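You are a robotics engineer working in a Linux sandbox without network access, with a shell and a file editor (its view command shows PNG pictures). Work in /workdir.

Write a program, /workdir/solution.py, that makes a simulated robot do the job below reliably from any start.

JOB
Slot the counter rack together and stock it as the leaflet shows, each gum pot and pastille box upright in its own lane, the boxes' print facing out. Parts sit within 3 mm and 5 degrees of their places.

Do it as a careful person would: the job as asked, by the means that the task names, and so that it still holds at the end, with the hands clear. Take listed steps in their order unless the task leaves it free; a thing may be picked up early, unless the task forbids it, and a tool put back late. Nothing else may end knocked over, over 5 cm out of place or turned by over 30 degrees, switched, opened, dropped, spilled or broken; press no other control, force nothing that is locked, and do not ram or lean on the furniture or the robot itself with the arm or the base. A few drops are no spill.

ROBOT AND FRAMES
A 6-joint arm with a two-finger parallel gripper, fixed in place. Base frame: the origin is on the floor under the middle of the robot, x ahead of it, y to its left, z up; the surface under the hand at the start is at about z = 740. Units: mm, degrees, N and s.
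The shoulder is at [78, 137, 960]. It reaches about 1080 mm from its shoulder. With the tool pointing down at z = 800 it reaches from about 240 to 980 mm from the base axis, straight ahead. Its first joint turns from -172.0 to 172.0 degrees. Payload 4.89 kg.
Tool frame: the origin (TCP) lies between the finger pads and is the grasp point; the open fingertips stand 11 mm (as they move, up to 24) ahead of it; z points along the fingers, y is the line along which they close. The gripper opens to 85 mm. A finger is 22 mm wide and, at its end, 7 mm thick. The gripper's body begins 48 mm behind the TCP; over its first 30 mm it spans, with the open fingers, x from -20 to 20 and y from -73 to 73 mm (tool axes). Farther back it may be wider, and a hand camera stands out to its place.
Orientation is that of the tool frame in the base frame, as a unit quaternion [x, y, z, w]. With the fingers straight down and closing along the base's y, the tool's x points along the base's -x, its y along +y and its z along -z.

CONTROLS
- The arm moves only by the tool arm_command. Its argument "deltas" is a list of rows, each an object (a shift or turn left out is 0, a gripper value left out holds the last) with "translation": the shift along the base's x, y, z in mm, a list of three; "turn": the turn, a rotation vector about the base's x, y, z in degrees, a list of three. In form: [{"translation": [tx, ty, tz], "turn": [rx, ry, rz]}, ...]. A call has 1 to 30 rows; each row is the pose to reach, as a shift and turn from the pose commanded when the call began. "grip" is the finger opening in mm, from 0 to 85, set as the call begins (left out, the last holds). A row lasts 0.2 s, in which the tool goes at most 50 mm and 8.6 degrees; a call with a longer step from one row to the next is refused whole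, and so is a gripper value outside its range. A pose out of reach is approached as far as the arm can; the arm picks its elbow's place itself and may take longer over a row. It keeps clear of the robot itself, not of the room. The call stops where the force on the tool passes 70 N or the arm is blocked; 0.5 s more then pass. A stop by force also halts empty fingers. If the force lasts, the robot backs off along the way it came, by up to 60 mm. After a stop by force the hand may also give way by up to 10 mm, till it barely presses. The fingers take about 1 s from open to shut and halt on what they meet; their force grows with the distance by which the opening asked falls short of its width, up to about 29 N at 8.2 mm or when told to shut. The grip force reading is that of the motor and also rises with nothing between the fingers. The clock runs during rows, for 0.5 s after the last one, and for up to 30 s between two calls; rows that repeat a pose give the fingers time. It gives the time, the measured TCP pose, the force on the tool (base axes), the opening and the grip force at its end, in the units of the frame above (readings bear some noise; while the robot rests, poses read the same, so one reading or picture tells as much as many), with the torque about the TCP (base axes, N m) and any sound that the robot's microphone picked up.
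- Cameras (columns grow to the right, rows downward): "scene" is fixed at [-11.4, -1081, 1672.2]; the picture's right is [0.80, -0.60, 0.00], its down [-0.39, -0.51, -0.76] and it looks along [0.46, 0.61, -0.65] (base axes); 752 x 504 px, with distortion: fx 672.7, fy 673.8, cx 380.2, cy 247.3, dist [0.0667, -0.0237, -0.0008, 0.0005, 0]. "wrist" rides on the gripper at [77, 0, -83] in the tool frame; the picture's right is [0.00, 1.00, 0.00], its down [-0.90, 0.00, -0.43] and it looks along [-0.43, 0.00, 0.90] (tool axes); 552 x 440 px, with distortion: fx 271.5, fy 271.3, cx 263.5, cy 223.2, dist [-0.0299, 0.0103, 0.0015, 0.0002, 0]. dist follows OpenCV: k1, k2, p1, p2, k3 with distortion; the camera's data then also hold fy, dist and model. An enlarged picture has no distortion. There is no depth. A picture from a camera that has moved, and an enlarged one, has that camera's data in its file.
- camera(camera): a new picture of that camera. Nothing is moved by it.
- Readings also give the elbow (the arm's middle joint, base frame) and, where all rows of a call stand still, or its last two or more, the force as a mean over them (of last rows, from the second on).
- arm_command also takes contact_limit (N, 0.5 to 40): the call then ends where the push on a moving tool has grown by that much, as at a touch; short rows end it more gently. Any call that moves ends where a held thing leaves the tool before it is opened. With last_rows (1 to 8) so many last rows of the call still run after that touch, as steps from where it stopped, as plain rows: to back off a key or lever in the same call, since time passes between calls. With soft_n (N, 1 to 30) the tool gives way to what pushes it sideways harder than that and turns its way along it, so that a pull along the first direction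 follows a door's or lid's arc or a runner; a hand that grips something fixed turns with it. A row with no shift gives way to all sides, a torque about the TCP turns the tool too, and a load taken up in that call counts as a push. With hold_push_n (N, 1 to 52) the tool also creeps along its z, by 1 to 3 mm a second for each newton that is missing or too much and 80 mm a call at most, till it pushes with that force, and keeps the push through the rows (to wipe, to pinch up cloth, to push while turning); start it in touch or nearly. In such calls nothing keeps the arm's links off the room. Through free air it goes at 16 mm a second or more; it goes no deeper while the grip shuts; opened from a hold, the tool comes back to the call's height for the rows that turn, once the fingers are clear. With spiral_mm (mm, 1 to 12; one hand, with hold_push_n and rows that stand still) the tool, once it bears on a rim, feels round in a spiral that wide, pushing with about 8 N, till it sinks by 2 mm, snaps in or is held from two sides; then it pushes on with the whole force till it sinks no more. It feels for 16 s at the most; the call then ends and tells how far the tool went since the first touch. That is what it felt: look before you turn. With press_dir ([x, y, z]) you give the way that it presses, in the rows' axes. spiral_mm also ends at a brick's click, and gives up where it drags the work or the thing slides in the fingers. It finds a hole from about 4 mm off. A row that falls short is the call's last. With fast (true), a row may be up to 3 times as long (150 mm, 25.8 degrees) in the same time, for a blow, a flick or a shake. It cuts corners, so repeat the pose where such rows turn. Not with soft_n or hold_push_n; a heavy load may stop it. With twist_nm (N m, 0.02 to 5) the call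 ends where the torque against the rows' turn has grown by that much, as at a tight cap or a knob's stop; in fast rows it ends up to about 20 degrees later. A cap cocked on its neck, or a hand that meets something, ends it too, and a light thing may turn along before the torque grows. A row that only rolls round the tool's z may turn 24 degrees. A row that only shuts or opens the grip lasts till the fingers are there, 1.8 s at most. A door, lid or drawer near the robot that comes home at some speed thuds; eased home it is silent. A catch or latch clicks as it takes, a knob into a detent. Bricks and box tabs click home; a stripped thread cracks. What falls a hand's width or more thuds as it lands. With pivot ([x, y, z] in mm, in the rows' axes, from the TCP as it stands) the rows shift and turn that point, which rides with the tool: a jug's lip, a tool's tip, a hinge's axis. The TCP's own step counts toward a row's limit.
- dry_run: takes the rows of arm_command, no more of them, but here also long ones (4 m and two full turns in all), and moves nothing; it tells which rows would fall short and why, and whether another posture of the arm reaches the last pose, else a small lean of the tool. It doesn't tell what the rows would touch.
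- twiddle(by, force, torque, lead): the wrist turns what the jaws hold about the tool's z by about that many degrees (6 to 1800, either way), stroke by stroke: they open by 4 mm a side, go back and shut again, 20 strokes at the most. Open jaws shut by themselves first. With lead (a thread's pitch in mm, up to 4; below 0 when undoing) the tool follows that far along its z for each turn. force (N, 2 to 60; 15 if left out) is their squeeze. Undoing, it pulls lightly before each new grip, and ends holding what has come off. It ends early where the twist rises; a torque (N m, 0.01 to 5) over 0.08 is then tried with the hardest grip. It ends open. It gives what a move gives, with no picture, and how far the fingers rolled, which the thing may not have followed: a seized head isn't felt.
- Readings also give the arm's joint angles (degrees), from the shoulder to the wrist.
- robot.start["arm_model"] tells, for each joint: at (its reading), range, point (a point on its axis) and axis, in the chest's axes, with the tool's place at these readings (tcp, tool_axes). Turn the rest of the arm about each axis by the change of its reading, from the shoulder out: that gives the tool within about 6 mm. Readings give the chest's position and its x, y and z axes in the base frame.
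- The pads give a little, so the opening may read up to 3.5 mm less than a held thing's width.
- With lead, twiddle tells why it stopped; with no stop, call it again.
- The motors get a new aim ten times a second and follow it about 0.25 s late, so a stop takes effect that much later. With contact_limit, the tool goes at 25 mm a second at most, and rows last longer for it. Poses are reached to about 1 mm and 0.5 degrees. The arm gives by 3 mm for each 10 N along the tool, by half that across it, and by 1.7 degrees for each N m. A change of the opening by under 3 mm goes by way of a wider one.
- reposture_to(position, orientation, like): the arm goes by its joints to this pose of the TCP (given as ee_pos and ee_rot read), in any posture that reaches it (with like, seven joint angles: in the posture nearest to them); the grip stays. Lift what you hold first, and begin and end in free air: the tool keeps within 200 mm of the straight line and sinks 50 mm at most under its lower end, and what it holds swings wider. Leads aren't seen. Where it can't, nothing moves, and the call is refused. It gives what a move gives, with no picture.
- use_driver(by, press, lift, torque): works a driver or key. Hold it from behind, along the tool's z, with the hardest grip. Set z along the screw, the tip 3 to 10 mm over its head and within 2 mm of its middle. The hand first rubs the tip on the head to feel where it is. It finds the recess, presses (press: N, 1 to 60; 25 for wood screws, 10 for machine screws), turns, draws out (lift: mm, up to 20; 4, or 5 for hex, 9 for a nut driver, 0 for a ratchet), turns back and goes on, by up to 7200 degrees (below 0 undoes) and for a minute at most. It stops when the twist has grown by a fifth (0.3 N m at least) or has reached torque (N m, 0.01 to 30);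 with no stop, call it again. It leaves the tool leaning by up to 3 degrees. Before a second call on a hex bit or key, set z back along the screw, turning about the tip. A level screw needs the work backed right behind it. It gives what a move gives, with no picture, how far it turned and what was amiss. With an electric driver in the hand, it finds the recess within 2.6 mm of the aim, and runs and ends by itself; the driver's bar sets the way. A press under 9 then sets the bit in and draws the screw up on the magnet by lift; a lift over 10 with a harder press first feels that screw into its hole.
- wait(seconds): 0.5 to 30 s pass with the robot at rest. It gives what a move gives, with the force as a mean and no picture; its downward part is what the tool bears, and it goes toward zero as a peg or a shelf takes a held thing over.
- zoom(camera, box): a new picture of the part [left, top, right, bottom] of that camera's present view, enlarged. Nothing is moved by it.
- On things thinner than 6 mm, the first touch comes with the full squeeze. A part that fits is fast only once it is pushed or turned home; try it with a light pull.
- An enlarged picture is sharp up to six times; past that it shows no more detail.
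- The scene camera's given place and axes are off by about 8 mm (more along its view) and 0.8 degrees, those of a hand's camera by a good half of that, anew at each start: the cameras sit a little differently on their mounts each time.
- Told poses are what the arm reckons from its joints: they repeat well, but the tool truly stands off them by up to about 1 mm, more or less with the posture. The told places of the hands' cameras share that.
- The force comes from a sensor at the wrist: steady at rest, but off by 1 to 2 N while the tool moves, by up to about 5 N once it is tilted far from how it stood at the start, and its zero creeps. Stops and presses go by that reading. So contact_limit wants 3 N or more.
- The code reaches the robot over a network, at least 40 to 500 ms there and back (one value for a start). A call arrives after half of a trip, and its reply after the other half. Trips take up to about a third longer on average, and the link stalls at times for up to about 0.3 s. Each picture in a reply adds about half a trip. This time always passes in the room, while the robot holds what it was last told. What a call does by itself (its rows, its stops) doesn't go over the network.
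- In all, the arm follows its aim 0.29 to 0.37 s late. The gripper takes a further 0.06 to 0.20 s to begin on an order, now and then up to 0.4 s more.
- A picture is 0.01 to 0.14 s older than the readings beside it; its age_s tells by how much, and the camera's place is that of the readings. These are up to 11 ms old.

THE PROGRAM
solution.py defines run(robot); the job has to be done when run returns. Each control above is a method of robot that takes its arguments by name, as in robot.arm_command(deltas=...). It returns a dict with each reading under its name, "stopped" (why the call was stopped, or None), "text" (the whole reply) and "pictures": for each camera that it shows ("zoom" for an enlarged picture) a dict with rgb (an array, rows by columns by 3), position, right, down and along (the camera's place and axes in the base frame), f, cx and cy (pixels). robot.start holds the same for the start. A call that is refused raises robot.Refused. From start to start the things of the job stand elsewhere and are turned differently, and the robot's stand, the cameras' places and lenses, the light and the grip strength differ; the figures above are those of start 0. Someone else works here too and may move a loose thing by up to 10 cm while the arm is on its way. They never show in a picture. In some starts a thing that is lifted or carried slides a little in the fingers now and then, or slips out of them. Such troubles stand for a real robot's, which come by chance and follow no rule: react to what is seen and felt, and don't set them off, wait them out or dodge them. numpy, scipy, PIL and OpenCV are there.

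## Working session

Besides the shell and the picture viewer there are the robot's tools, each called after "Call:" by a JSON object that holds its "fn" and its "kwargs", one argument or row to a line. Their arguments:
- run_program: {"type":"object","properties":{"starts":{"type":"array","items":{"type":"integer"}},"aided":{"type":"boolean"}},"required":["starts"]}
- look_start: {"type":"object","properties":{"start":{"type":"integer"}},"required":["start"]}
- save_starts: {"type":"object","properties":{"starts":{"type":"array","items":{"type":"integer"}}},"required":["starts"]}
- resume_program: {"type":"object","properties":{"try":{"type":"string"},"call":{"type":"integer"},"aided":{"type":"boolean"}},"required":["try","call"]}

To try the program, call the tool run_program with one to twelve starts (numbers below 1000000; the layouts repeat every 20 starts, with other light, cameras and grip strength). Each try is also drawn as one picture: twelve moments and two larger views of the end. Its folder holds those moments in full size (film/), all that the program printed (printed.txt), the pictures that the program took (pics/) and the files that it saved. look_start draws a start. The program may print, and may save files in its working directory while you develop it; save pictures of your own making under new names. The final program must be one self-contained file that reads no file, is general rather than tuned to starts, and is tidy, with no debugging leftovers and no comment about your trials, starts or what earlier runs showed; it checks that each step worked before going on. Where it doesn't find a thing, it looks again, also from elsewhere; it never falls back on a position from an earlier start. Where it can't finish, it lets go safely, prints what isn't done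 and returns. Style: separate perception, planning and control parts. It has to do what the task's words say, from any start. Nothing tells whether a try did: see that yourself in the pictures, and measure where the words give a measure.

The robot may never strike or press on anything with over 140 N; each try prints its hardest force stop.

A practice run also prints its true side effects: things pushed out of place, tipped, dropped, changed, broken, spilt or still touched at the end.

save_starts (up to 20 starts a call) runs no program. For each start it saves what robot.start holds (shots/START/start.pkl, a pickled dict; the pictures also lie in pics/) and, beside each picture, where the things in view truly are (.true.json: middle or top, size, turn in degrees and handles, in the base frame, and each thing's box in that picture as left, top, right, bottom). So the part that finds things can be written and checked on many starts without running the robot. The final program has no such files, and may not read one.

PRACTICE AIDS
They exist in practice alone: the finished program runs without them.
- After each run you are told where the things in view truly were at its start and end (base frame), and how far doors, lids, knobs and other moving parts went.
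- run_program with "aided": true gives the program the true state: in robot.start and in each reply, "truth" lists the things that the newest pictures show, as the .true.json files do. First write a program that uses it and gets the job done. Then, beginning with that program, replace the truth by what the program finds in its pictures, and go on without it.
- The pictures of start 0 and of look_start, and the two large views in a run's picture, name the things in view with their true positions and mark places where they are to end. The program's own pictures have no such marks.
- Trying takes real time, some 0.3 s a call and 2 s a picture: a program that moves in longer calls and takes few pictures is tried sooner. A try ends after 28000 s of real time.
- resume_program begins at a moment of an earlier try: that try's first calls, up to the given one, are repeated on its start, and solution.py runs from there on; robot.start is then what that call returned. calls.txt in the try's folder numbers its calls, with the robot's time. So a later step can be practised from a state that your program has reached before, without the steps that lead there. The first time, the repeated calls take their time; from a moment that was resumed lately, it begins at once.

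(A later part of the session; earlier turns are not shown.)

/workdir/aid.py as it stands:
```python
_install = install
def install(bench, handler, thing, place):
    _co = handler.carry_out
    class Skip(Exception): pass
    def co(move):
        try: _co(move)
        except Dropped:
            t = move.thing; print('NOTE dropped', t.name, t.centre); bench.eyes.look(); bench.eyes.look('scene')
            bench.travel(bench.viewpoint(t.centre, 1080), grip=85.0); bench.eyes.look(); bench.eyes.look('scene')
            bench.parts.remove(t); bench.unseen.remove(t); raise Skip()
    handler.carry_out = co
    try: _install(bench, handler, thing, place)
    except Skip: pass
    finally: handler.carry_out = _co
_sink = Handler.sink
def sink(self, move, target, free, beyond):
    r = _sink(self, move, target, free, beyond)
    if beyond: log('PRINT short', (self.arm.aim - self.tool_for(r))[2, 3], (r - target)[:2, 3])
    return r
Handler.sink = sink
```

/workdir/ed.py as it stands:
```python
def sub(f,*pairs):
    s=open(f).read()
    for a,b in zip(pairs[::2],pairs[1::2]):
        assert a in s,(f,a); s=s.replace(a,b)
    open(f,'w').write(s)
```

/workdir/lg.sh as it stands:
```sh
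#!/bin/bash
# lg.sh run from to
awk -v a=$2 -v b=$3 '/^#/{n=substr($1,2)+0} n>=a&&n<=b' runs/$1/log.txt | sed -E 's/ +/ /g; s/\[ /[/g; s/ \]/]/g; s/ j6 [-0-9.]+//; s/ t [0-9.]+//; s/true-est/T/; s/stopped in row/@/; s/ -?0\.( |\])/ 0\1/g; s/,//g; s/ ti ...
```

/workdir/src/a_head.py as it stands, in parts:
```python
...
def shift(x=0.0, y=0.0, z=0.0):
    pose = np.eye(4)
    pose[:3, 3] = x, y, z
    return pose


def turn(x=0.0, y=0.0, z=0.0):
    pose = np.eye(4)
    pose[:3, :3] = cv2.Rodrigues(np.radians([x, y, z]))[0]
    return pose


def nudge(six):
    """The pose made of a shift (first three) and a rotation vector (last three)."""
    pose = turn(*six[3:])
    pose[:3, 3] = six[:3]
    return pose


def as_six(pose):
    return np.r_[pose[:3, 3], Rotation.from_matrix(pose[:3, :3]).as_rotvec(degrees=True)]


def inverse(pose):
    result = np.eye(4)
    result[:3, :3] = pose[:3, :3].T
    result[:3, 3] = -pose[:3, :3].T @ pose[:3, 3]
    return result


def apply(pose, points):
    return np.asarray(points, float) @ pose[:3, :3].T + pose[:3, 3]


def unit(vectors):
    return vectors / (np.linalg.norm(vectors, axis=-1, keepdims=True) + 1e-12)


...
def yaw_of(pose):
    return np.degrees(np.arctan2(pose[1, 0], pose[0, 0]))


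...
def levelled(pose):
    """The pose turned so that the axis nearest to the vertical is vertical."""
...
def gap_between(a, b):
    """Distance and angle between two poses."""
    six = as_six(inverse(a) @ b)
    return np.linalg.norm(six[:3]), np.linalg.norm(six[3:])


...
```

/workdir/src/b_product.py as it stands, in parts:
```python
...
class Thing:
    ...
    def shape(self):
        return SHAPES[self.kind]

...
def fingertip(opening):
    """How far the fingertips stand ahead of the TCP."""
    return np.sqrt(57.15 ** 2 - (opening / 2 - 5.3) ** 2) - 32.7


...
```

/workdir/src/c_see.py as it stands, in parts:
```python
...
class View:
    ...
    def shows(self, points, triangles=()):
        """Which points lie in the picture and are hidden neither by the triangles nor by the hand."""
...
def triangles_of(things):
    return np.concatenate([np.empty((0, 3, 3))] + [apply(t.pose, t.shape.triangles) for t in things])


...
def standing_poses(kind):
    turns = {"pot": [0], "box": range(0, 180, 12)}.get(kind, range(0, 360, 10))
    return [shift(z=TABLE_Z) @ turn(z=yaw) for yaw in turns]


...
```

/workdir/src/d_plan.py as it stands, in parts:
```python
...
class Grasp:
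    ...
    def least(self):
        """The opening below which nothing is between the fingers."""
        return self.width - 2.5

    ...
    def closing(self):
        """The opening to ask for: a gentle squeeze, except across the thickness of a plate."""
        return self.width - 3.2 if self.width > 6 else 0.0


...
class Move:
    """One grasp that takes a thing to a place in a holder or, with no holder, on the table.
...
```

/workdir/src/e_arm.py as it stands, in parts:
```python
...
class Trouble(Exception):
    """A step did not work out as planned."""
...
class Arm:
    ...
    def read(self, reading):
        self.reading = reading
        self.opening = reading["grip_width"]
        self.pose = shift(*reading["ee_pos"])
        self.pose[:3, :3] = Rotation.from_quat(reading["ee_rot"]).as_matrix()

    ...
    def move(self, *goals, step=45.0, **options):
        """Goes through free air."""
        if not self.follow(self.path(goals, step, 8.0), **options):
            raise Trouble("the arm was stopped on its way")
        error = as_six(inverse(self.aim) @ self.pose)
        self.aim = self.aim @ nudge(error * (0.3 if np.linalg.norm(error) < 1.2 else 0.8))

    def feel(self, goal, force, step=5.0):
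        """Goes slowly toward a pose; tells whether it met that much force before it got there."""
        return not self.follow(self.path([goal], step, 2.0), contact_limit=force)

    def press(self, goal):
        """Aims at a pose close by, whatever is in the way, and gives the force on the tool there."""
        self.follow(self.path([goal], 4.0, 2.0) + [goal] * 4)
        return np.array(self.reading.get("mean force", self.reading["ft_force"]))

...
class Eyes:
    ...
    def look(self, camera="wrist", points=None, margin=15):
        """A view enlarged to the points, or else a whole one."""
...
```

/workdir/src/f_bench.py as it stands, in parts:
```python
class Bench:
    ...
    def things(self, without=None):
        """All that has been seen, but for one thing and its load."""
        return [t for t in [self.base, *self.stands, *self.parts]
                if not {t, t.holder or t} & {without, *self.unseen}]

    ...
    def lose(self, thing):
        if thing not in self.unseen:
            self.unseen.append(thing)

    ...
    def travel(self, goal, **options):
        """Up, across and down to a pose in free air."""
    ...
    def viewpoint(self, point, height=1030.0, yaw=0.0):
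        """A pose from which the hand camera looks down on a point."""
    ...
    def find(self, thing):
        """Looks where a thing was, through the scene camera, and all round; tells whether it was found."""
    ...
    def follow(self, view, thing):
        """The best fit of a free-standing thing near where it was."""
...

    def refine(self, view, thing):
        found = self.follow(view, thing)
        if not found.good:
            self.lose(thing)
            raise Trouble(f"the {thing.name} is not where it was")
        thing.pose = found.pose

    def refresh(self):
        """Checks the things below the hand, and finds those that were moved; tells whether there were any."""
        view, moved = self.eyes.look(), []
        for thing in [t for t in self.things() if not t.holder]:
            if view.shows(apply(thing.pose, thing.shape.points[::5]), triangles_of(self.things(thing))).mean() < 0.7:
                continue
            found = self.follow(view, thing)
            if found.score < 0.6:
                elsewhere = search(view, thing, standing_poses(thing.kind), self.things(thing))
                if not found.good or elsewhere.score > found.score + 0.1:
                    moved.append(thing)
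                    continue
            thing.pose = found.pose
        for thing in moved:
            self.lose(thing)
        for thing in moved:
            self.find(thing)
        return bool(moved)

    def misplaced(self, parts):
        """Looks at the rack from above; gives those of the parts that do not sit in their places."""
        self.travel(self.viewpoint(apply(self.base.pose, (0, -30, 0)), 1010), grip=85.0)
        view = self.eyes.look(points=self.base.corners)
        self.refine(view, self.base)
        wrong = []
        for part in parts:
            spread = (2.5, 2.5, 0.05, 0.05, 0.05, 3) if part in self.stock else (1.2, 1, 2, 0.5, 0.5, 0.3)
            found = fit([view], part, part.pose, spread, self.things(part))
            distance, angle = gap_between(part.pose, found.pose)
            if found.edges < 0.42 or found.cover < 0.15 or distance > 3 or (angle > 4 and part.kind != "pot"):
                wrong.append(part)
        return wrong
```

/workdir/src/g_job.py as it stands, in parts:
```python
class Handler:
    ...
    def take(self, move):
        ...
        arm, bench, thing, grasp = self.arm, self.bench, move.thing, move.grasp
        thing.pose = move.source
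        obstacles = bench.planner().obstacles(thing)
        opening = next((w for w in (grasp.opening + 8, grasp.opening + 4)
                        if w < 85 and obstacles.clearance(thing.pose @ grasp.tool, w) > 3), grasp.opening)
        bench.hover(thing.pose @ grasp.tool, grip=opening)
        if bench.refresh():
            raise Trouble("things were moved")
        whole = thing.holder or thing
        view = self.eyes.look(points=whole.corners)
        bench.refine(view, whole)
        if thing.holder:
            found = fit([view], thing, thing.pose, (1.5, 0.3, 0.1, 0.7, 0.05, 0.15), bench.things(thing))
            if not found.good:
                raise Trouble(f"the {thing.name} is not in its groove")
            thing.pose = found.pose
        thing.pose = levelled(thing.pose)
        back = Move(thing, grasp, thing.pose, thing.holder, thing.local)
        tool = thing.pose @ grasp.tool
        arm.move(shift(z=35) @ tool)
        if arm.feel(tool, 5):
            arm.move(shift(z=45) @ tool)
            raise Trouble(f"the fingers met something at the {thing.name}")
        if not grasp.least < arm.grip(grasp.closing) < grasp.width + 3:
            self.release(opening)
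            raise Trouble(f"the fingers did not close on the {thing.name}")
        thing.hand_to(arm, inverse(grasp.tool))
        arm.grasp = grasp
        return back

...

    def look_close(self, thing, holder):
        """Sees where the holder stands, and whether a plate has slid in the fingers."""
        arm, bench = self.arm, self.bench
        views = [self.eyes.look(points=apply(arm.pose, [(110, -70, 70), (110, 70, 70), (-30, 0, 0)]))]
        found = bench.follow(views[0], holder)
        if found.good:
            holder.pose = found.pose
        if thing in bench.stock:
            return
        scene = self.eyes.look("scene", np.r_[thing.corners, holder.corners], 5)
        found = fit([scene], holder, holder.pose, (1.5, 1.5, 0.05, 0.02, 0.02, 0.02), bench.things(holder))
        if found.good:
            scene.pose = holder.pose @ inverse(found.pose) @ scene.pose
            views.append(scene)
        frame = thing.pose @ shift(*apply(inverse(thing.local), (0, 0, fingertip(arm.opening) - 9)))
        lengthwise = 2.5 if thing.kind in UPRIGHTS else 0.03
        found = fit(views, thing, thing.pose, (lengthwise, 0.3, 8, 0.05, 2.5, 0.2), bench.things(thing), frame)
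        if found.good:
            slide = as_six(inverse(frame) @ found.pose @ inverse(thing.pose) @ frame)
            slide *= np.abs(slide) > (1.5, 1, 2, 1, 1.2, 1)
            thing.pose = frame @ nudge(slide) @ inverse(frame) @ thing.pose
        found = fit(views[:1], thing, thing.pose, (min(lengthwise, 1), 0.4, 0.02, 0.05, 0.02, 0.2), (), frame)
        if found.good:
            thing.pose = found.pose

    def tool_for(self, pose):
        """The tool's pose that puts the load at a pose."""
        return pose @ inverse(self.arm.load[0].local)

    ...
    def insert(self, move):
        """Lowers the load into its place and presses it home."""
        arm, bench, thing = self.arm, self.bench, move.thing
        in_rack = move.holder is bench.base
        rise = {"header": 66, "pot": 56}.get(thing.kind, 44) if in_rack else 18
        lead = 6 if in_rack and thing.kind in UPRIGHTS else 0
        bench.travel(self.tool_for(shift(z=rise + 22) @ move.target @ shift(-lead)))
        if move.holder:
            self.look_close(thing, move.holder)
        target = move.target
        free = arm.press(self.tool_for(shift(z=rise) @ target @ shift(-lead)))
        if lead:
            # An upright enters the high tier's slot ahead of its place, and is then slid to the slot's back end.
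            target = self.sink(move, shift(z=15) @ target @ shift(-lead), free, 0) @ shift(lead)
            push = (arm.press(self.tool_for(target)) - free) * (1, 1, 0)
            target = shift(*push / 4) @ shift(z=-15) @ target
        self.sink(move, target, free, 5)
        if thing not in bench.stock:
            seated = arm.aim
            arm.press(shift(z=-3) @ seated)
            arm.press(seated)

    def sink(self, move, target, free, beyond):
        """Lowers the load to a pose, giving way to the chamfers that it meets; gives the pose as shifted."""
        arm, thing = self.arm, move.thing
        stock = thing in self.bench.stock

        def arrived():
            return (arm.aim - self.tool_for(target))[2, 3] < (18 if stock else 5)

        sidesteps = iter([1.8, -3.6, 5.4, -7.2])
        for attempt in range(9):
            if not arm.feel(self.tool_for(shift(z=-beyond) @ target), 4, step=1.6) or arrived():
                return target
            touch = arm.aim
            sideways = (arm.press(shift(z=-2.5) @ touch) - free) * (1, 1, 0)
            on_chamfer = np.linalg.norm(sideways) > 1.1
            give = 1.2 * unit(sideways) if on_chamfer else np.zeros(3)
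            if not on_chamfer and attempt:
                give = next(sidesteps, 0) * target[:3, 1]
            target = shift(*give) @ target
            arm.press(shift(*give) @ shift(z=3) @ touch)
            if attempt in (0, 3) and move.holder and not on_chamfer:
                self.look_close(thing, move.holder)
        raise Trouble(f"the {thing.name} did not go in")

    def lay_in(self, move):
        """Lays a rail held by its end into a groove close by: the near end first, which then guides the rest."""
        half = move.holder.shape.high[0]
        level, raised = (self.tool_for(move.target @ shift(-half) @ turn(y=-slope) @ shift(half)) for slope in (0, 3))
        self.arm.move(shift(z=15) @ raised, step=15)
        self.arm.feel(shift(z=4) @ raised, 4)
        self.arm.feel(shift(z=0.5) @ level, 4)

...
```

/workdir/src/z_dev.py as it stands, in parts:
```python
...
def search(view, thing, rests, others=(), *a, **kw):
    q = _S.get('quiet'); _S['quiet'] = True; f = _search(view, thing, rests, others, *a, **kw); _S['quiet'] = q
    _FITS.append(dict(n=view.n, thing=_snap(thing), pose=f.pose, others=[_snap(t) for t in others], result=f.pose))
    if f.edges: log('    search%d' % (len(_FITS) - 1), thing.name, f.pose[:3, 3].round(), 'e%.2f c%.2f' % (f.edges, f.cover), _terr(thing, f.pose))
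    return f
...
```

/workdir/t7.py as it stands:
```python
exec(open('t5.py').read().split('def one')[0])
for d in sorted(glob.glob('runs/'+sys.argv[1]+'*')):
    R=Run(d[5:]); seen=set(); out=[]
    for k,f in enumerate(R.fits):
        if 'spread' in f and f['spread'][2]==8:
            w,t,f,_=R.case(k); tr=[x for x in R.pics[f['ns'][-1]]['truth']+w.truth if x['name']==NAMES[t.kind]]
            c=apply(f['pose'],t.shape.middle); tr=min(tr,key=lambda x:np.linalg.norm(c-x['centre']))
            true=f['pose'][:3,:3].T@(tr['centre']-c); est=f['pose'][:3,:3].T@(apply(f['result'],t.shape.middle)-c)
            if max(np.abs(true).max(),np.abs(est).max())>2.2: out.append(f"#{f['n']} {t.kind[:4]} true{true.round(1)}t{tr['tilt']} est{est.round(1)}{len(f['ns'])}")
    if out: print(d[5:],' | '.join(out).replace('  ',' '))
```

```bash
cd /workdir
python3 - <<'E'
from ed import sub
sub('src/d_plan.py','return self.width - 2.5','return max(self.width - 4.0, 2.5)','self.width - 3.2 if','self.width - 5.0 if')
s=open('src/f_bench.py').read()
s=s[:s.index('    def refine(self')]+'''    def refine(self, view, thing):
        found = self.follow(view, thing)
        if not found.good:
            self.lose(thing)
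            raise Trouble(f"the {thing.name} is not where it was")
        thing.pose = found.pose

    def refresh(self):
        """Checks the things below the hand, and finds those that were moved; tells whether there were any."""
        view, moved = self.eyes.look(), []
        for thing in [t for t in self.things() if not t.holder]:
            if view.shows(apply(thing.pose, thing.shape.points[::5]), triangles_of(self.things(thing))).mean() < 0.7:
                continue
            here = self.follow(view, thing)
            gone = here.cover < 0.3 or gap_between(here.pose, thing.pose)[0] > 5
            if not gone and here.edges < 0.6:
                there = search(view, thing, standing_poses(thing.kind), self.things(thing))
                gone = there.good and there.score > here.score and gap_between(there.pose, here.pose)[0] > 4
            if gone:
                moved.append(thing)
        for thing in moved:
            self.lose(thing)
        for thing in moved:
            self.find(thing)
        return bool(moved)

    def both_views(self, holder, near, far):
        """Views of a holder by the hand camera, which updates its pose, and by the scene camera, lined up on it."""
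        wrist, scene = self.eyes.look(points=near), self.eyes.look("scene", far, 5)
        found = self.follow(wrist, holder)
        if found.good:
            holder.pose = found.pose
        found = fit([scene], holder, holder.pose, (1.2, 1.2, 0.05, 0.02, 0.02, 0.02), self.things(holder))
        scene.pose = holder.pose @ inverse(found.pose) @ scene.pose
        return [wrist, scene] if found.good else [wrist]

    def misplaced(self, parts):
        """Those of the parts in the rack that, seen from two sides, do not sit in their places."""
        for x in (-60, 60):
            if parts:
                self.travel(self.viewpoint(apply(self.base.pose, (x, -70, 0)), 1010), grip=85.0)
                views = self.both_views(self.base, self.base.corners, self.base.corners)
                parts = [part for part in parts if not self.sits(views, part)]
        return parts

    def sits(self, views, part):
        spread = (2.5, 2.5, 0.05, 0.05, 0.05, 3) if part in self.stock else (0.05, 0.7, 3, 0.05, 0.7, 0.1)
        found = fit(views, part, part.pose, spread, self.things(part))
        distance, angle = gap_between(part.pose, found.pose)
        return found.edges > 0.35 and found.cover > 0.15 and distance < 3 and (angle < 4 or part.kind == "pot")


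'''
open('src/f_bench.py','w').write(s)
s=open('src/g_job.py').read()
a=s.index('    def look_close'); b=s.index('    def tool_for')
s=s[:a]+'''    def look_close(self, thing, holder):
        """Sees where the holder stands, and whether the load has slid in the fingers."""
        arm, bench = self.arm, self.bench
        below = apply(arm.pose, [(110, -70, 70), (110, 70, 70), (-30, 0, 0)])
        views = bench.both_views(holder, below, np.r_[thing.corners, holder.corners])
        frame = shift(*apply(arm.pose, (0, 0, fingertip(arm.opening) - 9))) @ turn(z=yaw_of(arm.pose @ turn(z=90)) + 90)
        stock = thing in bench.stock
        spread = (4, 0.3, 8, 0.02, 0.02, 0.02) if stock else (0.03, 0.3, 8, 0.05, 2.5, 0.2)
        found = fit(views, thing, thing.pose, spread, bench.things(thing), frame)
        if found.good:
            slide = as_six(inverse(frame) @ found.pose @ inverse(thing.pose) @ frame)
            slide *= np.abs(slide) > (2, 2, 2, 1, 1.2, 1)
            thing.pose = frame @ nudge(slide) @ inverse(frame) @ thing.pose
        if not stock:
            found = fit(views[:1], thing, thing.pose, (1, 0.4, 0.02, 0.05, 0.02, 0.2), (), frame)
            if found.good:
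                thing.pose = found.pose

'''+s[b:]
a=s.index('        if lead:'); b=s.index('    def lay_in')
s=s[:a]+'''        if lead:
            # An upright enters its slot ahead of its place and is slid to the slot's back end, where all notches line up.
            target = self.sink(move, shift(z=15) @ target @ shift(-lead), free, 0) @ shift(lead + 2)
            push = (arm.press(self.tool_for(target)) - free) @ target[:3, :3]
            held_back = (inverse(target) @ thing.pose)[0, 3]
            target = shift(z=-15) @ target @ shift(held_back + 1, push[1] / 4)
        self.sink(move, target, free, 5)
        if in_rack and thing not in bench.stock:
            arm.press(shift(z=-7) @ arm.aim)
            arm.press(shift(z=(arm.pose - arm.aim)[2, 3]) @ arm.aim)

    def sink(self, move, target, free, beyond):
        """Lowers the load to a pose, giving way to the chamfers that it meets; gives the pose as shifted."""
        arm, thing = self.arm, move.thing
        stock = thing in self.bench.stock
        sidesteps = iter([0, 1.8, -3.6, 0, 5.4, -7.2])
        for attempt in range(10):
            touched = arm.feel(self.tool_for(shift(z=-beyond) @ target), 4, step=1.8)
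            touch = arm.aim
            height = (touch - self.tool_for(target))[2, 3]
            if not touched or height < (18 if stock or not move.holder else 5):
                return target
            sideways = (arm.press(shift(z=-3 if stock else -min(3 + 2 * attempt, 7)) @ touch) - free) * (1, 1, 0)
            sunk, push = (touch - arm.pose)[2, 3], np.linalg.norm(sideways)
            if push > 1.3 or sunk > 2:
                give, lift = unit(sideways) * np.clip(push / 2.5, 1, 2) * (push > 1.3), -sunk
            else:
                axes = move.holder.pose if stock and move.holder else target
                interlocking = move.holder is self.bench.base and thing.kind in ("rail", "header") and height < 19
                give, lift = next(sidesteps, 0) * axes[:3, 0 if interlocking else 1], 3
            target = shift(*give) @ target
            arm.press(shift(*give) @ shift(z=lift) @ touch)
            if lift > 2 and not give.any() and move.holder:
                self.look_close(thing, move.holder)
        raise Trouble(f"the {thing.name} did not go in")

'''+s[b:]
a=s.index('        whole = thing.holder or thing'); b=s.index('        if arm.feel(tool, 5)')
s=s[:a]+'''        if thing.holder:
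            view = self.eyes.look(points=thing.holder.corners)
            bench.refine(view, thing.holder)
            found = fit([view], thing, thing.pose, (1.5, 0.3, 0.1, 0.7, 0.05, 0.15), bench.things(thing))
            if not found.good:
                raise Trouble(f"the {thing.name} is not in its groove")
            thing.pose = found.pose
        else:
            arm.move(shift(z=45) @ thing.pose @ grasp.tool)
            bench.refine(self.eyes.look(points=thing.corners), thing)
        thing.pose = levelled(thing.pose)
        back = Move(thing, grasp, thing.pose, thing.holder, thing.local)
        tool = thing.pose @ grasp.tool
        arm.move(shift(z=35) @ tool)
'''+s[b:]
open('src/g_job.py','w').write(s)
E
./build.sh aid.py
```

```text
(no output)
```

Call:
{"fn": "run_program", "kwargs": {
  "starts": [4,11,13,7],
  "aided": true
}}

```text
start 4: the program ran to its end; ended at 662 s after 326 calls; force stops 0; side effects: none; picture: runs/019_start4/film.png
truly, at the start (base frame, mm): rack base middle [550.0, -237.0, 761.0], turned -11.0 degrees; side panel middle [641.0, 107.0, 795.0], turned 23.0 degrees; lane divider middle [671.0, 37.0, 778.0], turned 23.0 degrees; lane divider middle [656.0, 72.0, 778.0], turned 23.0 degrees; side panel middle [686.0, 2.0, 795.0], turned 23.0 degrees; price rail middle [824.0, -313.0, 762.0], turned 35.0 degrees; price rail middle [846.0, -344.0, 762.0], turned 35.0 degrees; header board middle [868.0, -375.0, 813.0], turned 35.0 degrees; gum pot middle [611.0, -395.0, 775.0], turned -137.0 degrees; gum pot middle [892.0, -530.0, 775.0], turned -85.0 degrees; gum pot middle [682.0, -571.0, 775.0], turned 123.0 degrees; pastille box middle [750.0, -172.0, 780.0], turned -147.0 degrees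; pastille box middle [661.0, 182.0, 780.0], turned 179.0 degrees; pastille box middle [831.0, 131.0, 780.0], turned 142.0 degrees
truly, at the end (base frame, mm): rack base middle [551.0, -235.0, 761.0], turned -12.0 degrees; side panel middle [646.0, -255.0, 795.0], turned 78.0 degrees; lane divider middle [519.0, -229.0, 778.0], turned 78.0 degrees; lane divider middle [583.0, -242.0, 778.0], turned 78.0 degrees; side panel middle [455.0, -215.0, 795.0], turned 78.0 degrees; price rail middle [551.0, -234.0, 797.0], turned -12.0 degrees; price rail middle [539.0, -287.0, 772.0], turned -12.0 degrees; header board middle [562.0, -183.0, 848.0], turned -12.0 degrees; gum pot middle [482.0, -251.0, 793.0], turned 11.0 degrees; gum pot middle [545.0, -266.0, 793.0], turned 33.0 degrees; gum pot middle [700.0, -558.0, 775.0], turned 121.0 degrees; pastille box middle [493.0, -199.0, 823.0], turned 168.0 degrees; pastille box middle [557.0, -209.0, 823.0], turned -12.0 degrees; pastille box middle [621.0, -221.0, 823.0], turned -12.0 degrees; grooved stand middle [846.0, -344.0, 749.0], turned -55.0 degrees
#112 NOTE misplaced teal side panel
#261 NOTE misplaced orange box
#270 NOTE dropped blue pot [ 678.57 -553.97  971.52]
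#299 NOTE misplaced green pot
#326 ['teal header', 'orange box']

start 11: the program ran to its end; ended at 684 s after 304 calls; force stops 0; side effects: none; picture: runs/019_start11/film.png
truly, at the start (base frame, mm): rack base middle [688.0, -217.0, 761.0], turned -177.0 degrees; side panel middle [584.0, 35.0, 795.0], turned 24.0 degrees; lane divider middle [615.0, -35.0, 778.0], turned 24.0 degrees; lane divider middle [599.0, 0.0, 778.0], turned 24.0 degrees; side panel middle [631.0, -69.0, 795.0], turned 24.0 degrees; price rail middle [783.0, -410.0, 762.0], turned 31.0 degrees; price rail middle [802.0, -443.0, 762.0], turned 31.0 degrees; header board middle [822.0, -475.0, 813.0], turned 31.0 degrees; gum pot middle [662.0, -697.0, 775.0], turned 49.0 degrees; gum pot middle [786.0, -613.0, 775.0], turned -15.0 degrees; gum pot middle [602.0, -613.0, 775.0], turned -151.0 degrees; pastille box middle [903.0, 22.0, 780.0], turned 96.0 degrees; pastille box middle [748.0, 199.0, 780.0], turned -114.0 degrees; pastille box middle [909.0, -235.0, 780.0], turned -148.0 degrees; grooved stand middle [607.0, -17.0, 749.0], turned -66.0 degrees
truly, at the end (base frame, mm): rack base middle [688.0, -217.0, 761.0], turned -177.0 degrees; side panel middle [590.0, -222.0, 795.0], turned -87.0 degrees; lane divider middle [720.0, -216.0, 778.0], turned -87.0 degrees; lane divider middle [655.0, -219.0, 778.0], turned -87.0 degrees; side panel middle [785.0, -212.0, 795.0], turned -87.0 degrees; price rail middle [688.0, -218.0, 797.0], turned 3.0 degrees; price rail middle [686.0, -164.0, 772.0], turned 3.0 degrees; header board middle [690.0, -270.0, 848.0], turned 3.0 degrees; gum pot middle [752.0, -187.0, 793.0], turned 49.0 degrees; gum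 pot middle [687.0, -189.0, 793.0], turned -33.0 degrees; gum pot middle [622.0, -192.0, 793.0], turned 149.0 degrees; pastille box middle [842.0, 16.0, 756.0], turned 96.0 degrees; pastille box middle [778.0, 80.0, 763.0], turned 42.0 degrees; pastille box middle [624.0, -247.0, 823.0], turned -177.0 degrees; grooved stand middle [607.0, -17.0, 749.0], turned -66.0 degrees; leaflet middle [1057.0, -292.0, 873.0], turned -89.0 degrees
#219 NOTE dropped red box [ 703.46 -140.8   978.05]
#233 NOTE dropped orange box [890.08  -3.12 977.36]
#304 []

start 13: the program ran to its end; ended at 813 s after 330 calls; force stops 0; side effects: none; picture: runs/019_start13/film.png
truly, at the start (base frame, mm): rack base middle [597.0, -282.0, 761.0], turned -1.0 degrees; side panel middle [451.0, -32.0, 795.0], turned 11.0 degrees; lane divider middle [466.0, -106.0, 778.0], turned 11.0 degrees; lane divider middle [458.0, -69.0, 778.0], turned 11.0 degrees; side panel middle [473.0, -144.0, 795.0], turned 11.0 degrees; price rail middle [668.0, -534.0, 762.0], turned -27.0 degrees; price rail middle [651.0, -568.0, 762.0], turned -27.0 degrees; header board middle [634.0, -602.0, 813.0], turned -27.0 degrees; gum pot middle [527.0, -766.0, 775.0], turned 163.0 degrees; gum pot middle [398.0, -585.0, 775.0], turned -118.0 degrees; gum pot middle [770.0, -349.0, 775.0], turned -173.0 degrees; pastille box middle [791.0, -261.0, 780.0], turned -40.0 degrees; pastille box middle [762.0, -26.0, 780.0], turned -144.0 degrees; pastille box middle [760.0, -171.0, 780.0], turned 164.0 degrees; grooved stand middle [462.0, -88.0, 749.0], turned -79.0 degrees
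truly, at the end (base frame, mm): rack base middle [596.0, -279.0, 761.0], turned -1.0 degrees; side panel middle [694.0, -281.0, 795.0], turned 89.0 degrees; lane divider middle [564.0, -279.0, 778.0], turned 89.0 degrees; lane divider middle [629.0, -280.0, 778.0], turned 89.0 degrees; side panel middle [499.0, -277.0, 795.0], turned 89.0 degrees; price rail middle [596.0, -278.0, 797.0], turned -1.0 degrees; price rail middle [595.0, -333.0, 772.0], turned -1.0 degrees; header board middle [598.0, -226.0, 848.0], turned -1.0 degrees; gum pot middle [553.0, -751.0, 775.0], turned 154.0 degrees; gum pot middle [595.0, -308.0, 793.0], turned 20.0 degrees; gum pot middle [660.0, -310.0, 793.0], turned -63.0 degrees; pastille box middle [532.0, -252.0, 823.0], turned 179.0 degrees; pastille box middle [597.0, -252.0, 823.0], turned 179.0 degrees; pastille box middle [662.0, -254.0, 823.0], turned 179.0 degrees; grooved stand middle [651.0, -568.0, 749.0], turned -117.0 degrees; grooved stand middle [462.0, -88.0, 749.0], turned -79.0 degrees
#322 NOTE dropped pink pot [ 531.66 -754.39  972.56]
#330 []

start 7: the program ran to its end; ended at 709 s after 320 calls; force stops 0; side effects: none; picture: runs/019_start7/film.png
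truly, at the start (base frame, mm): rack base middle [505.0, -234.0, 761.0], turned -100.0 degrees; side panel middle [527.0, 99.0, 795.0], turned 13.0 degrees; lane divider middle [544.0, 25.0, 778.0], turned 13.0 degrees; lane divider middle [535.0, 62.0, 778.0], turned 13.0 degrees; side panel middle [552.0, -12.0, 795.0], turned 13.0 degrees; price rail middle [682.0, -428.0, 762.0], turned -12.0 degrees; price rail middle [674.0, -465.0, 762.0], turned -12.0 degrees; header board middle [666.0, -503.0, 813.0], turned -12.0 degrees; gum pot middle [496.0, -476.0, 775.0], turned 13.0 degrees; gum pot middle [677.0, -219.0, 775.0], turned 177.0 degrees; gum pot middle [473.0, -619.0, 775.0], turned -172.0 degrees; pastille box middle [805.0, 85.0, 780.0], turned 157.0 degrees; pastille box middle [429.0, 155.0, 780.0], turned 168.0 degrees; pastille box middle [581.0, 206.0, 780.0], turned 121.0 degrees; grooved stand middle [539.0, 43.0, 749.0], turned -77.0 degrees
truly, at the end (base frame, mm): rack base middle [505.0, -234.0, 761.0], turned -100.0 degrees; side panel middle [487.0, -330.0, 795.0], turned -10.0 degrees; lane divider middle [511.0, -202.0, 779.0], turned -10.0 degrees; lane divider middle [499.0, -266.0, 779.0], turned -10.0 degrees; side panel middle [523.0, -138.0, 795.0], turned -10.0 degrees; price rail middle [506.0, -234.0, 797.0], turned -100.0 degrees; price rail middle [452.0, -224.0, 772.0], turned -101.0 degrees; header board middle [557.0, -243.0, 848.0], turned -101.0 degrees; gum pot middle [489.0, -165.0, 793.0], turned 83.0 degrees; gum pot middle [477.0, -228.0, 793.0], turned 177.0 degrees; gum pot middle [465.0, -292.0, 793.0], turned -131.0 degrees; pastille box middle [543.0, -174.0, 823.0], turned 80.0 degrees; pastille box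 middle [531.0, -239.0, 823.0], turned 80.0 degrees; pastille box middle [519.0, -303.0, 823.0], turned 80.0 degrees; grooved stand middle [540.0, 43.0, 749.0], turned -77.0 degrees; grooved stand middle [674.0, -465.0, 749.0], turned -102.0 degrees
#135 NOTE misplaced yellow rail
#320 []
```

```bash
cd /workdir && wc -l src/*.py && cat src/a_head.py src/b_product.py
```

```text
  144 src/a_head.py
  140 src/b_product.py
  354 src/c_see.py
   76 src/d_kin.py
  193 src/d_plan.py
  111 src/e_arm.py
  194 src/f_bench.py
  209 src/g_job.py
   77 src/z_dev.py
 1498 total
"""Slots the counter rack together and stocks it as its leaflet shows.

Units are mm, degrees and N. Poses are 4 x 4 matrices in the robot's base frame.
The parts of this file: geometry, product, perception, planning, control, job.
"""
from dataclasses import dataclass, field

import cv2
import numpy as np
from scipy.ndimage import gaussian_filter1d
from scipy.optimize import least_squares
from scipy.spatial import cKDTree
from scipy.spatial.transform import Rotation


# ================================================================ geometry

def shift(x=0.0, y=0.0, z=0.0):
    pose = np.eye(4)
    pose[:3, 3] = x, y, z
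    return pose


def turn(x=0.0, y=0.0, z=0.0):
    pose = np.eye(4)
    pose[:3, :3] = cv2.Rodrigues(np.radians([x, y, z]))[0]
    return pose


def nudge(six):
    """The pose made of a shift (first three) and a rotation vector (last three)."""
    pose = turn(*six[3:])
    pose[:3, 3] = six[:3]
    return pose


def as_six(pose):
    return np.r_[pose[:3, 3], Rotation.from_matrix(pose[:3, :3]).as_rotvec(degrees=True)]


def inverse(pose):
    result = np.eye(4)
    result[:3, :3] = pose[:3, :3].T
    result[:3, 3] = -pose[:3, :3].T @ pose[:3, 3]
    return result


def apply(pose, points):
    return np.asarray(points, float) @ pose[:3, :3].T + pose[:3, 3]


def unit(vectors):
    return vectors / (np.linalg.norm(vectors, axis=-1, keepdims=True) + 1e-12)


def wrap(angle):
    return (angle + 180.0) % 360.0 - 180.0


def yaw_of(pose):
    return np.degrees(np.arctan2(pose[1, 0], pose[0, 0]))


def tilt_of(pose):
    return np.degrees(np.arccos(np.clip(pose[2, 2], -1, 1)))


def levelled(pose):
    """The pose turned so that the axis nearest to the vertical is vertical."""
    steepest = pose[:3, np.abs(pose[2, :3]).argmax()]
    axis = np.cross(steepest * np.sign(steepest[2]), [0, 0, 1])
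    result = turn(*unit(axis) * np.degrees(np.arcsin(np.linalg.norm(axis)))) @ pose
    result[:3, 3] = pose[:3, 3]
    return result


def gap_between(a, b):
    """Distance and angle between two poses."""
    six = as_six(inverse(a) @ b)
    return np.linalg.norm(six[:3]), np.linalg.norm(six[3:])


def triangulate(outline):
    """Index triples that tile a counter-clockwise polygon."""
    def side(a, b, c):
        return (b[0] - a[0]) * (c[1] - a[1]) - (b[1] - a[1]) * (c[0] - a[0])

    left, triangles = list(range(len(outline))), []
    while len(left) > 2:
        for k in range(len(left)):
            ear = left[k - 2], left[k - 1], left[k]
            a, b, c = (outline[i] for i in ear)
            if side(a, b, c) > -1e-9 and not any(
                    min(side(a, b, outline[i]), side(b, c, outline[i]), side(c, a, outline[i])) > -1e-9
                    for i in left if i not in ear):
                break
        triangles.append(ear)
        left.remove(ear[1])
    return triangles


class Shape:
    """A solid as triangles, and as points along its edges with the two faces that meet there."""

    def __init__(self, triangles, edges, spacing=3.0):
        self.triangles = np.array(triangles, float)
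        self.vertices = np.unique(self.triangles.reshape(-1, 3), axis=0)
        self.low, self.high = self.vertices.min(0), self.vertices.max(0)
        self.middle = (self.low + self.high) / 2
        samples = []
        for a, b, first, second in edges:
            a, b = np.array(a, float), np.array(b, float)
            count = int(np.linalg.norm(b - a) / spacing) + 1
            samples += [(a + (b - a) * (k + 1) / (count + 1), unit(b - a), first, second) for k in range(count)]
        self.points, self.tangents, self.first, self.second = np.array(samples, float).transpose(1, 0, 2)


def prism(outline, axis, low, high):
    """Triangles and convex edges of a counter-clockwise outline drawn out along one axis."""
    def point(flat, level):
        return np.insert(np.array(flat, float), axis, level)

    outline = np.array(outline, float)
    steps = unit(np.roll(outline, -1, 0) - outline)
    normals = steps[:, ::-1] * [1, -1]
    triangles = [[point(outline[i], level) for i in tile] for tile in triangulate(outline) for level in (low, high)]
    edges = []
    for k, (a, b) in enumerate(zip(outline, np.roll(outline, -1, 0))):
        triangles += [[point(a, low), point(b, low), point(b, high)], [point(a, low), point(b, high), point(a, high)]]
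        for level, sign in ((low, -1), (high, 1)):
            edges.append((point(a, level), point(b, level), point(normals[k], 0), point((0, 0), sign)))
        if normals[k - 1] @ steps[k] < 0:
            edges.append((point(a, low), point(a, high), point(normals[k - 1], 0), point(normals[k], 0)))
    return triangles, edges


def block(xs, ys, zs):
    return prism([(xs[0], ys[0]), (xs[1], ys[0]), (xs[1], ys[1]), (xs[0], ys[1])], 2, *zs)


def joined(*solids):
    return [t for solid in solids for t in solid[0]], [e for solid in solids for e in solid[1]]


# ================================================================ product
# The rack's frame lies under the middle of its base: x to the customer's right, y to the back.
# A plate's frame lies in the middle of its lower edge: x along it, z up.

TABLE_Z = 740.0
SLOT_XS = (-97.5, -32.5, 32.5, 97.5)
SLOT_FLOOR, LOW_TIER, HIGH_TIER, STEP_Y = 8.0, 18.0, 43.0, -5.0
FRONT_NOTCH, MIDDLE_NOTCH, BACK_NOTCH = -53.0, 3.0, 53.0
GROOVE_PITCH, GROOVE_FLOOR, STAND_HEIGHT = 38.0, 8.0, 18.0


def notch(x, mouth, end):
    """Outline of a chamfered notch, in counter-clockwise order of the plate's outline."""
    s = np.sign(mouth - end)
    half = [(4.9 * s, mouth), (2.9 * s, mouth - 3 * s), (2.9 * s, end)]
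    return [(x + dx, z) for dx, z in half] + [(x - dx, z) for dx, z in reversed(half)]


def upright_shape(front, middle, back):
    rise = [(42.5, back), (12.5, middle)] if back > middle else []
    outline = [(-65, 2), (-63, 0), (63, 0), (65, 2), (65, back), *notch(BACK_NOTCH, back, 48), *rise,
               *notch(MIDDLE_NOTCH, middle, 48), (-11.5, middle), (-39.5, front),
               *notch(FRONT_NOTCH, front, 23), (-65, front)]
    return Shape(*prism(outline, 1, -2.5, 2.5), spacing=2.0)


def crosspiece_shape(height, corner):
    outline = [(-112, 2), (-110, 0), *(p for x in SLOT_XS for p in notch(x, 0, 13.5)), (110, 0), (112, 2),
               (112, height - corner), (112 - corner, height), (corner - 112, height), (-112, height - corner)]
    return Shape(*prism(outline, 1, -2.5, 2.5), spacing=2.0)


def base_shape():
    up, triangles, edges = (0, 0, 1), [], []
    walls = [-118] + [x + s * 3.9 for x in SLOT_XS for s in (-1, 1)] + [118]
    for side, top in ((-1, LOW_TIER), (1, HIGH_TIER)):
        rim, end = side * 74, side * 65.6
        triangles += block((-118, 118), sorted((end, rim)), (0, top))[0]
        edges.append(((-118, rim, top), (118, rim, top), up, (0, side, 0)))
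        for xs in zip(walls[::2], walls[1::2]):
            triangles += block(xs, sorted((STEP_Y, end)), (0, top))[0]
            if side > 0:
                edges.append(((xs[0], STEP_Y, top), (xs[1], STEP_Y, top), up, (0, -1, 0)))
        for s in (-1, 1):
            edges.append(((s * 118, rim, top), (s * 118, STEP_Y, top), up, (s, 0, 0)))
            edges += [((x + s * 2.85, end, top - 1), (x + s * 2.85, STEP_Y, top - 1), up, (-s, 0, 0))
                      for x in SLOT_XS]
        edges += [((x - 2.85, end, top), (x + 2.85, end, top), up, (0, -side, 0)) for x in SLOT_XS]
    return Shape(triangles, edges)


def pot_shape():
    angles = np.radians(np.arange(0, 360, 15))
    circle = np.c_[np.cos(angles), np.sin(angles)]
    return Shape(*joined(prism(20.1 * circle, 2, 1.5, 48), prism(18.5 * circle, 2, 53, 69)))


def stand_shape(length, width):
    return Shape(*block((-length / 2, length / 2), (-width / 2, width / 2), (0, STAND_HEIGHT)))


SHAPES = {
    "base": base_shape(),
    "divider": upright_shape(36, 61, 61),
    "side panel": upright_shape(44, 74, 94),
    "rail": crosspiece_shape(28, 3),
    "header": crosspiece_shape(130, 12),
    "box": Shape(*block((-22.8, 22.8), (-15.8, 15.8), (0.2, 79.8))),
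    "pot": pot_shape(),
    "panel stand": stand_shape(100, 158),
    "rail stand": stand_shape(150, 120),
}


@dataclass(eq=False)
class Thing:
    """A thing on the table, in a holder (a stand, the rack) or in the hand."""
    kind: str
    colour: str
    local: np.ndarray = field(default_factory=shift)
    holder: object = None
    load: list = field(default_factory=list)

    @property
    def name(self):
        return f"{self.colour} {self.kind}"

    @property
    def shape(self):
        return SHAPES[self.kind]

    @property
    def pose(self):
        return self.holder.pose @ self.local if self.holder else self.local

    @pose.setter
    def pose(self, pose):
        self.local = inverse(self.holder.pose) @ pose if self.holder else pose

    @property
    def centre(self):
        return apply(self.pose, self.shape.middle)

    @property
    def corners(self):
        return np.concatenate([apply(t.pose, t.shape.vertices) for t in [self, *self.load]])

    def hand_to(self, holder, local=None):
        pose = self.pose if local is None else holder.pose @ local
        if self.holder:
            self.holder.load.remove(self)
        if holder:
            holder.load.append(self)
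        self.holder = holder
        self.pose = pose

    def members(self):
        """The thing and what it holds, each with its pose in the thing's frame."""
        return [(self, np.eye(4))] + [(part, part.local) for part in self.load]


def fingertip(opening):
    """How far the fingertips stand ahead of the TCP."""
    return np.sqrt(57.15 ** 2 - (opening / 2 - 5.3) ** 2) - 32.7


def finger_blocks(opening):
    """The fingers and their links as (xs, ys, zs) blocks in the tool frame."""
    tip, inner = fingertip(opening), opening / 2
    outer = 62 + inner / 4
    one_side = [(11, inner, inner + 7, tip - 38, tip), (7.5, inner, inner + 13.5, tip - 38, tip - 6),
                (14, inner, inner + 30, tip - 48, tip - 37), (14, inner, (inner + 32 + outer) / 2, -43, tip - 48),
                (20, inner / 2, inner + 16, -60, tip - 58), (14, 0, outer, -85, -43), (20, 0, 42, -95, -48)]
    return [((-x, x), sorted((s * y0, s * y1)), (z0, z1)) for x, y0, y1, z0, z1 in one_side for s in (-1, 1)]


HOUSING_BLOCKS = [((-38, 38), (-40, 40), (-190, -92)), ((38, 100), (-14, 14), (-125, -78)),
                  ((-55, -30), (-14, 14), (-120, -80)), ((-45, 45), (-45, 45), (-300, -190))]
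```

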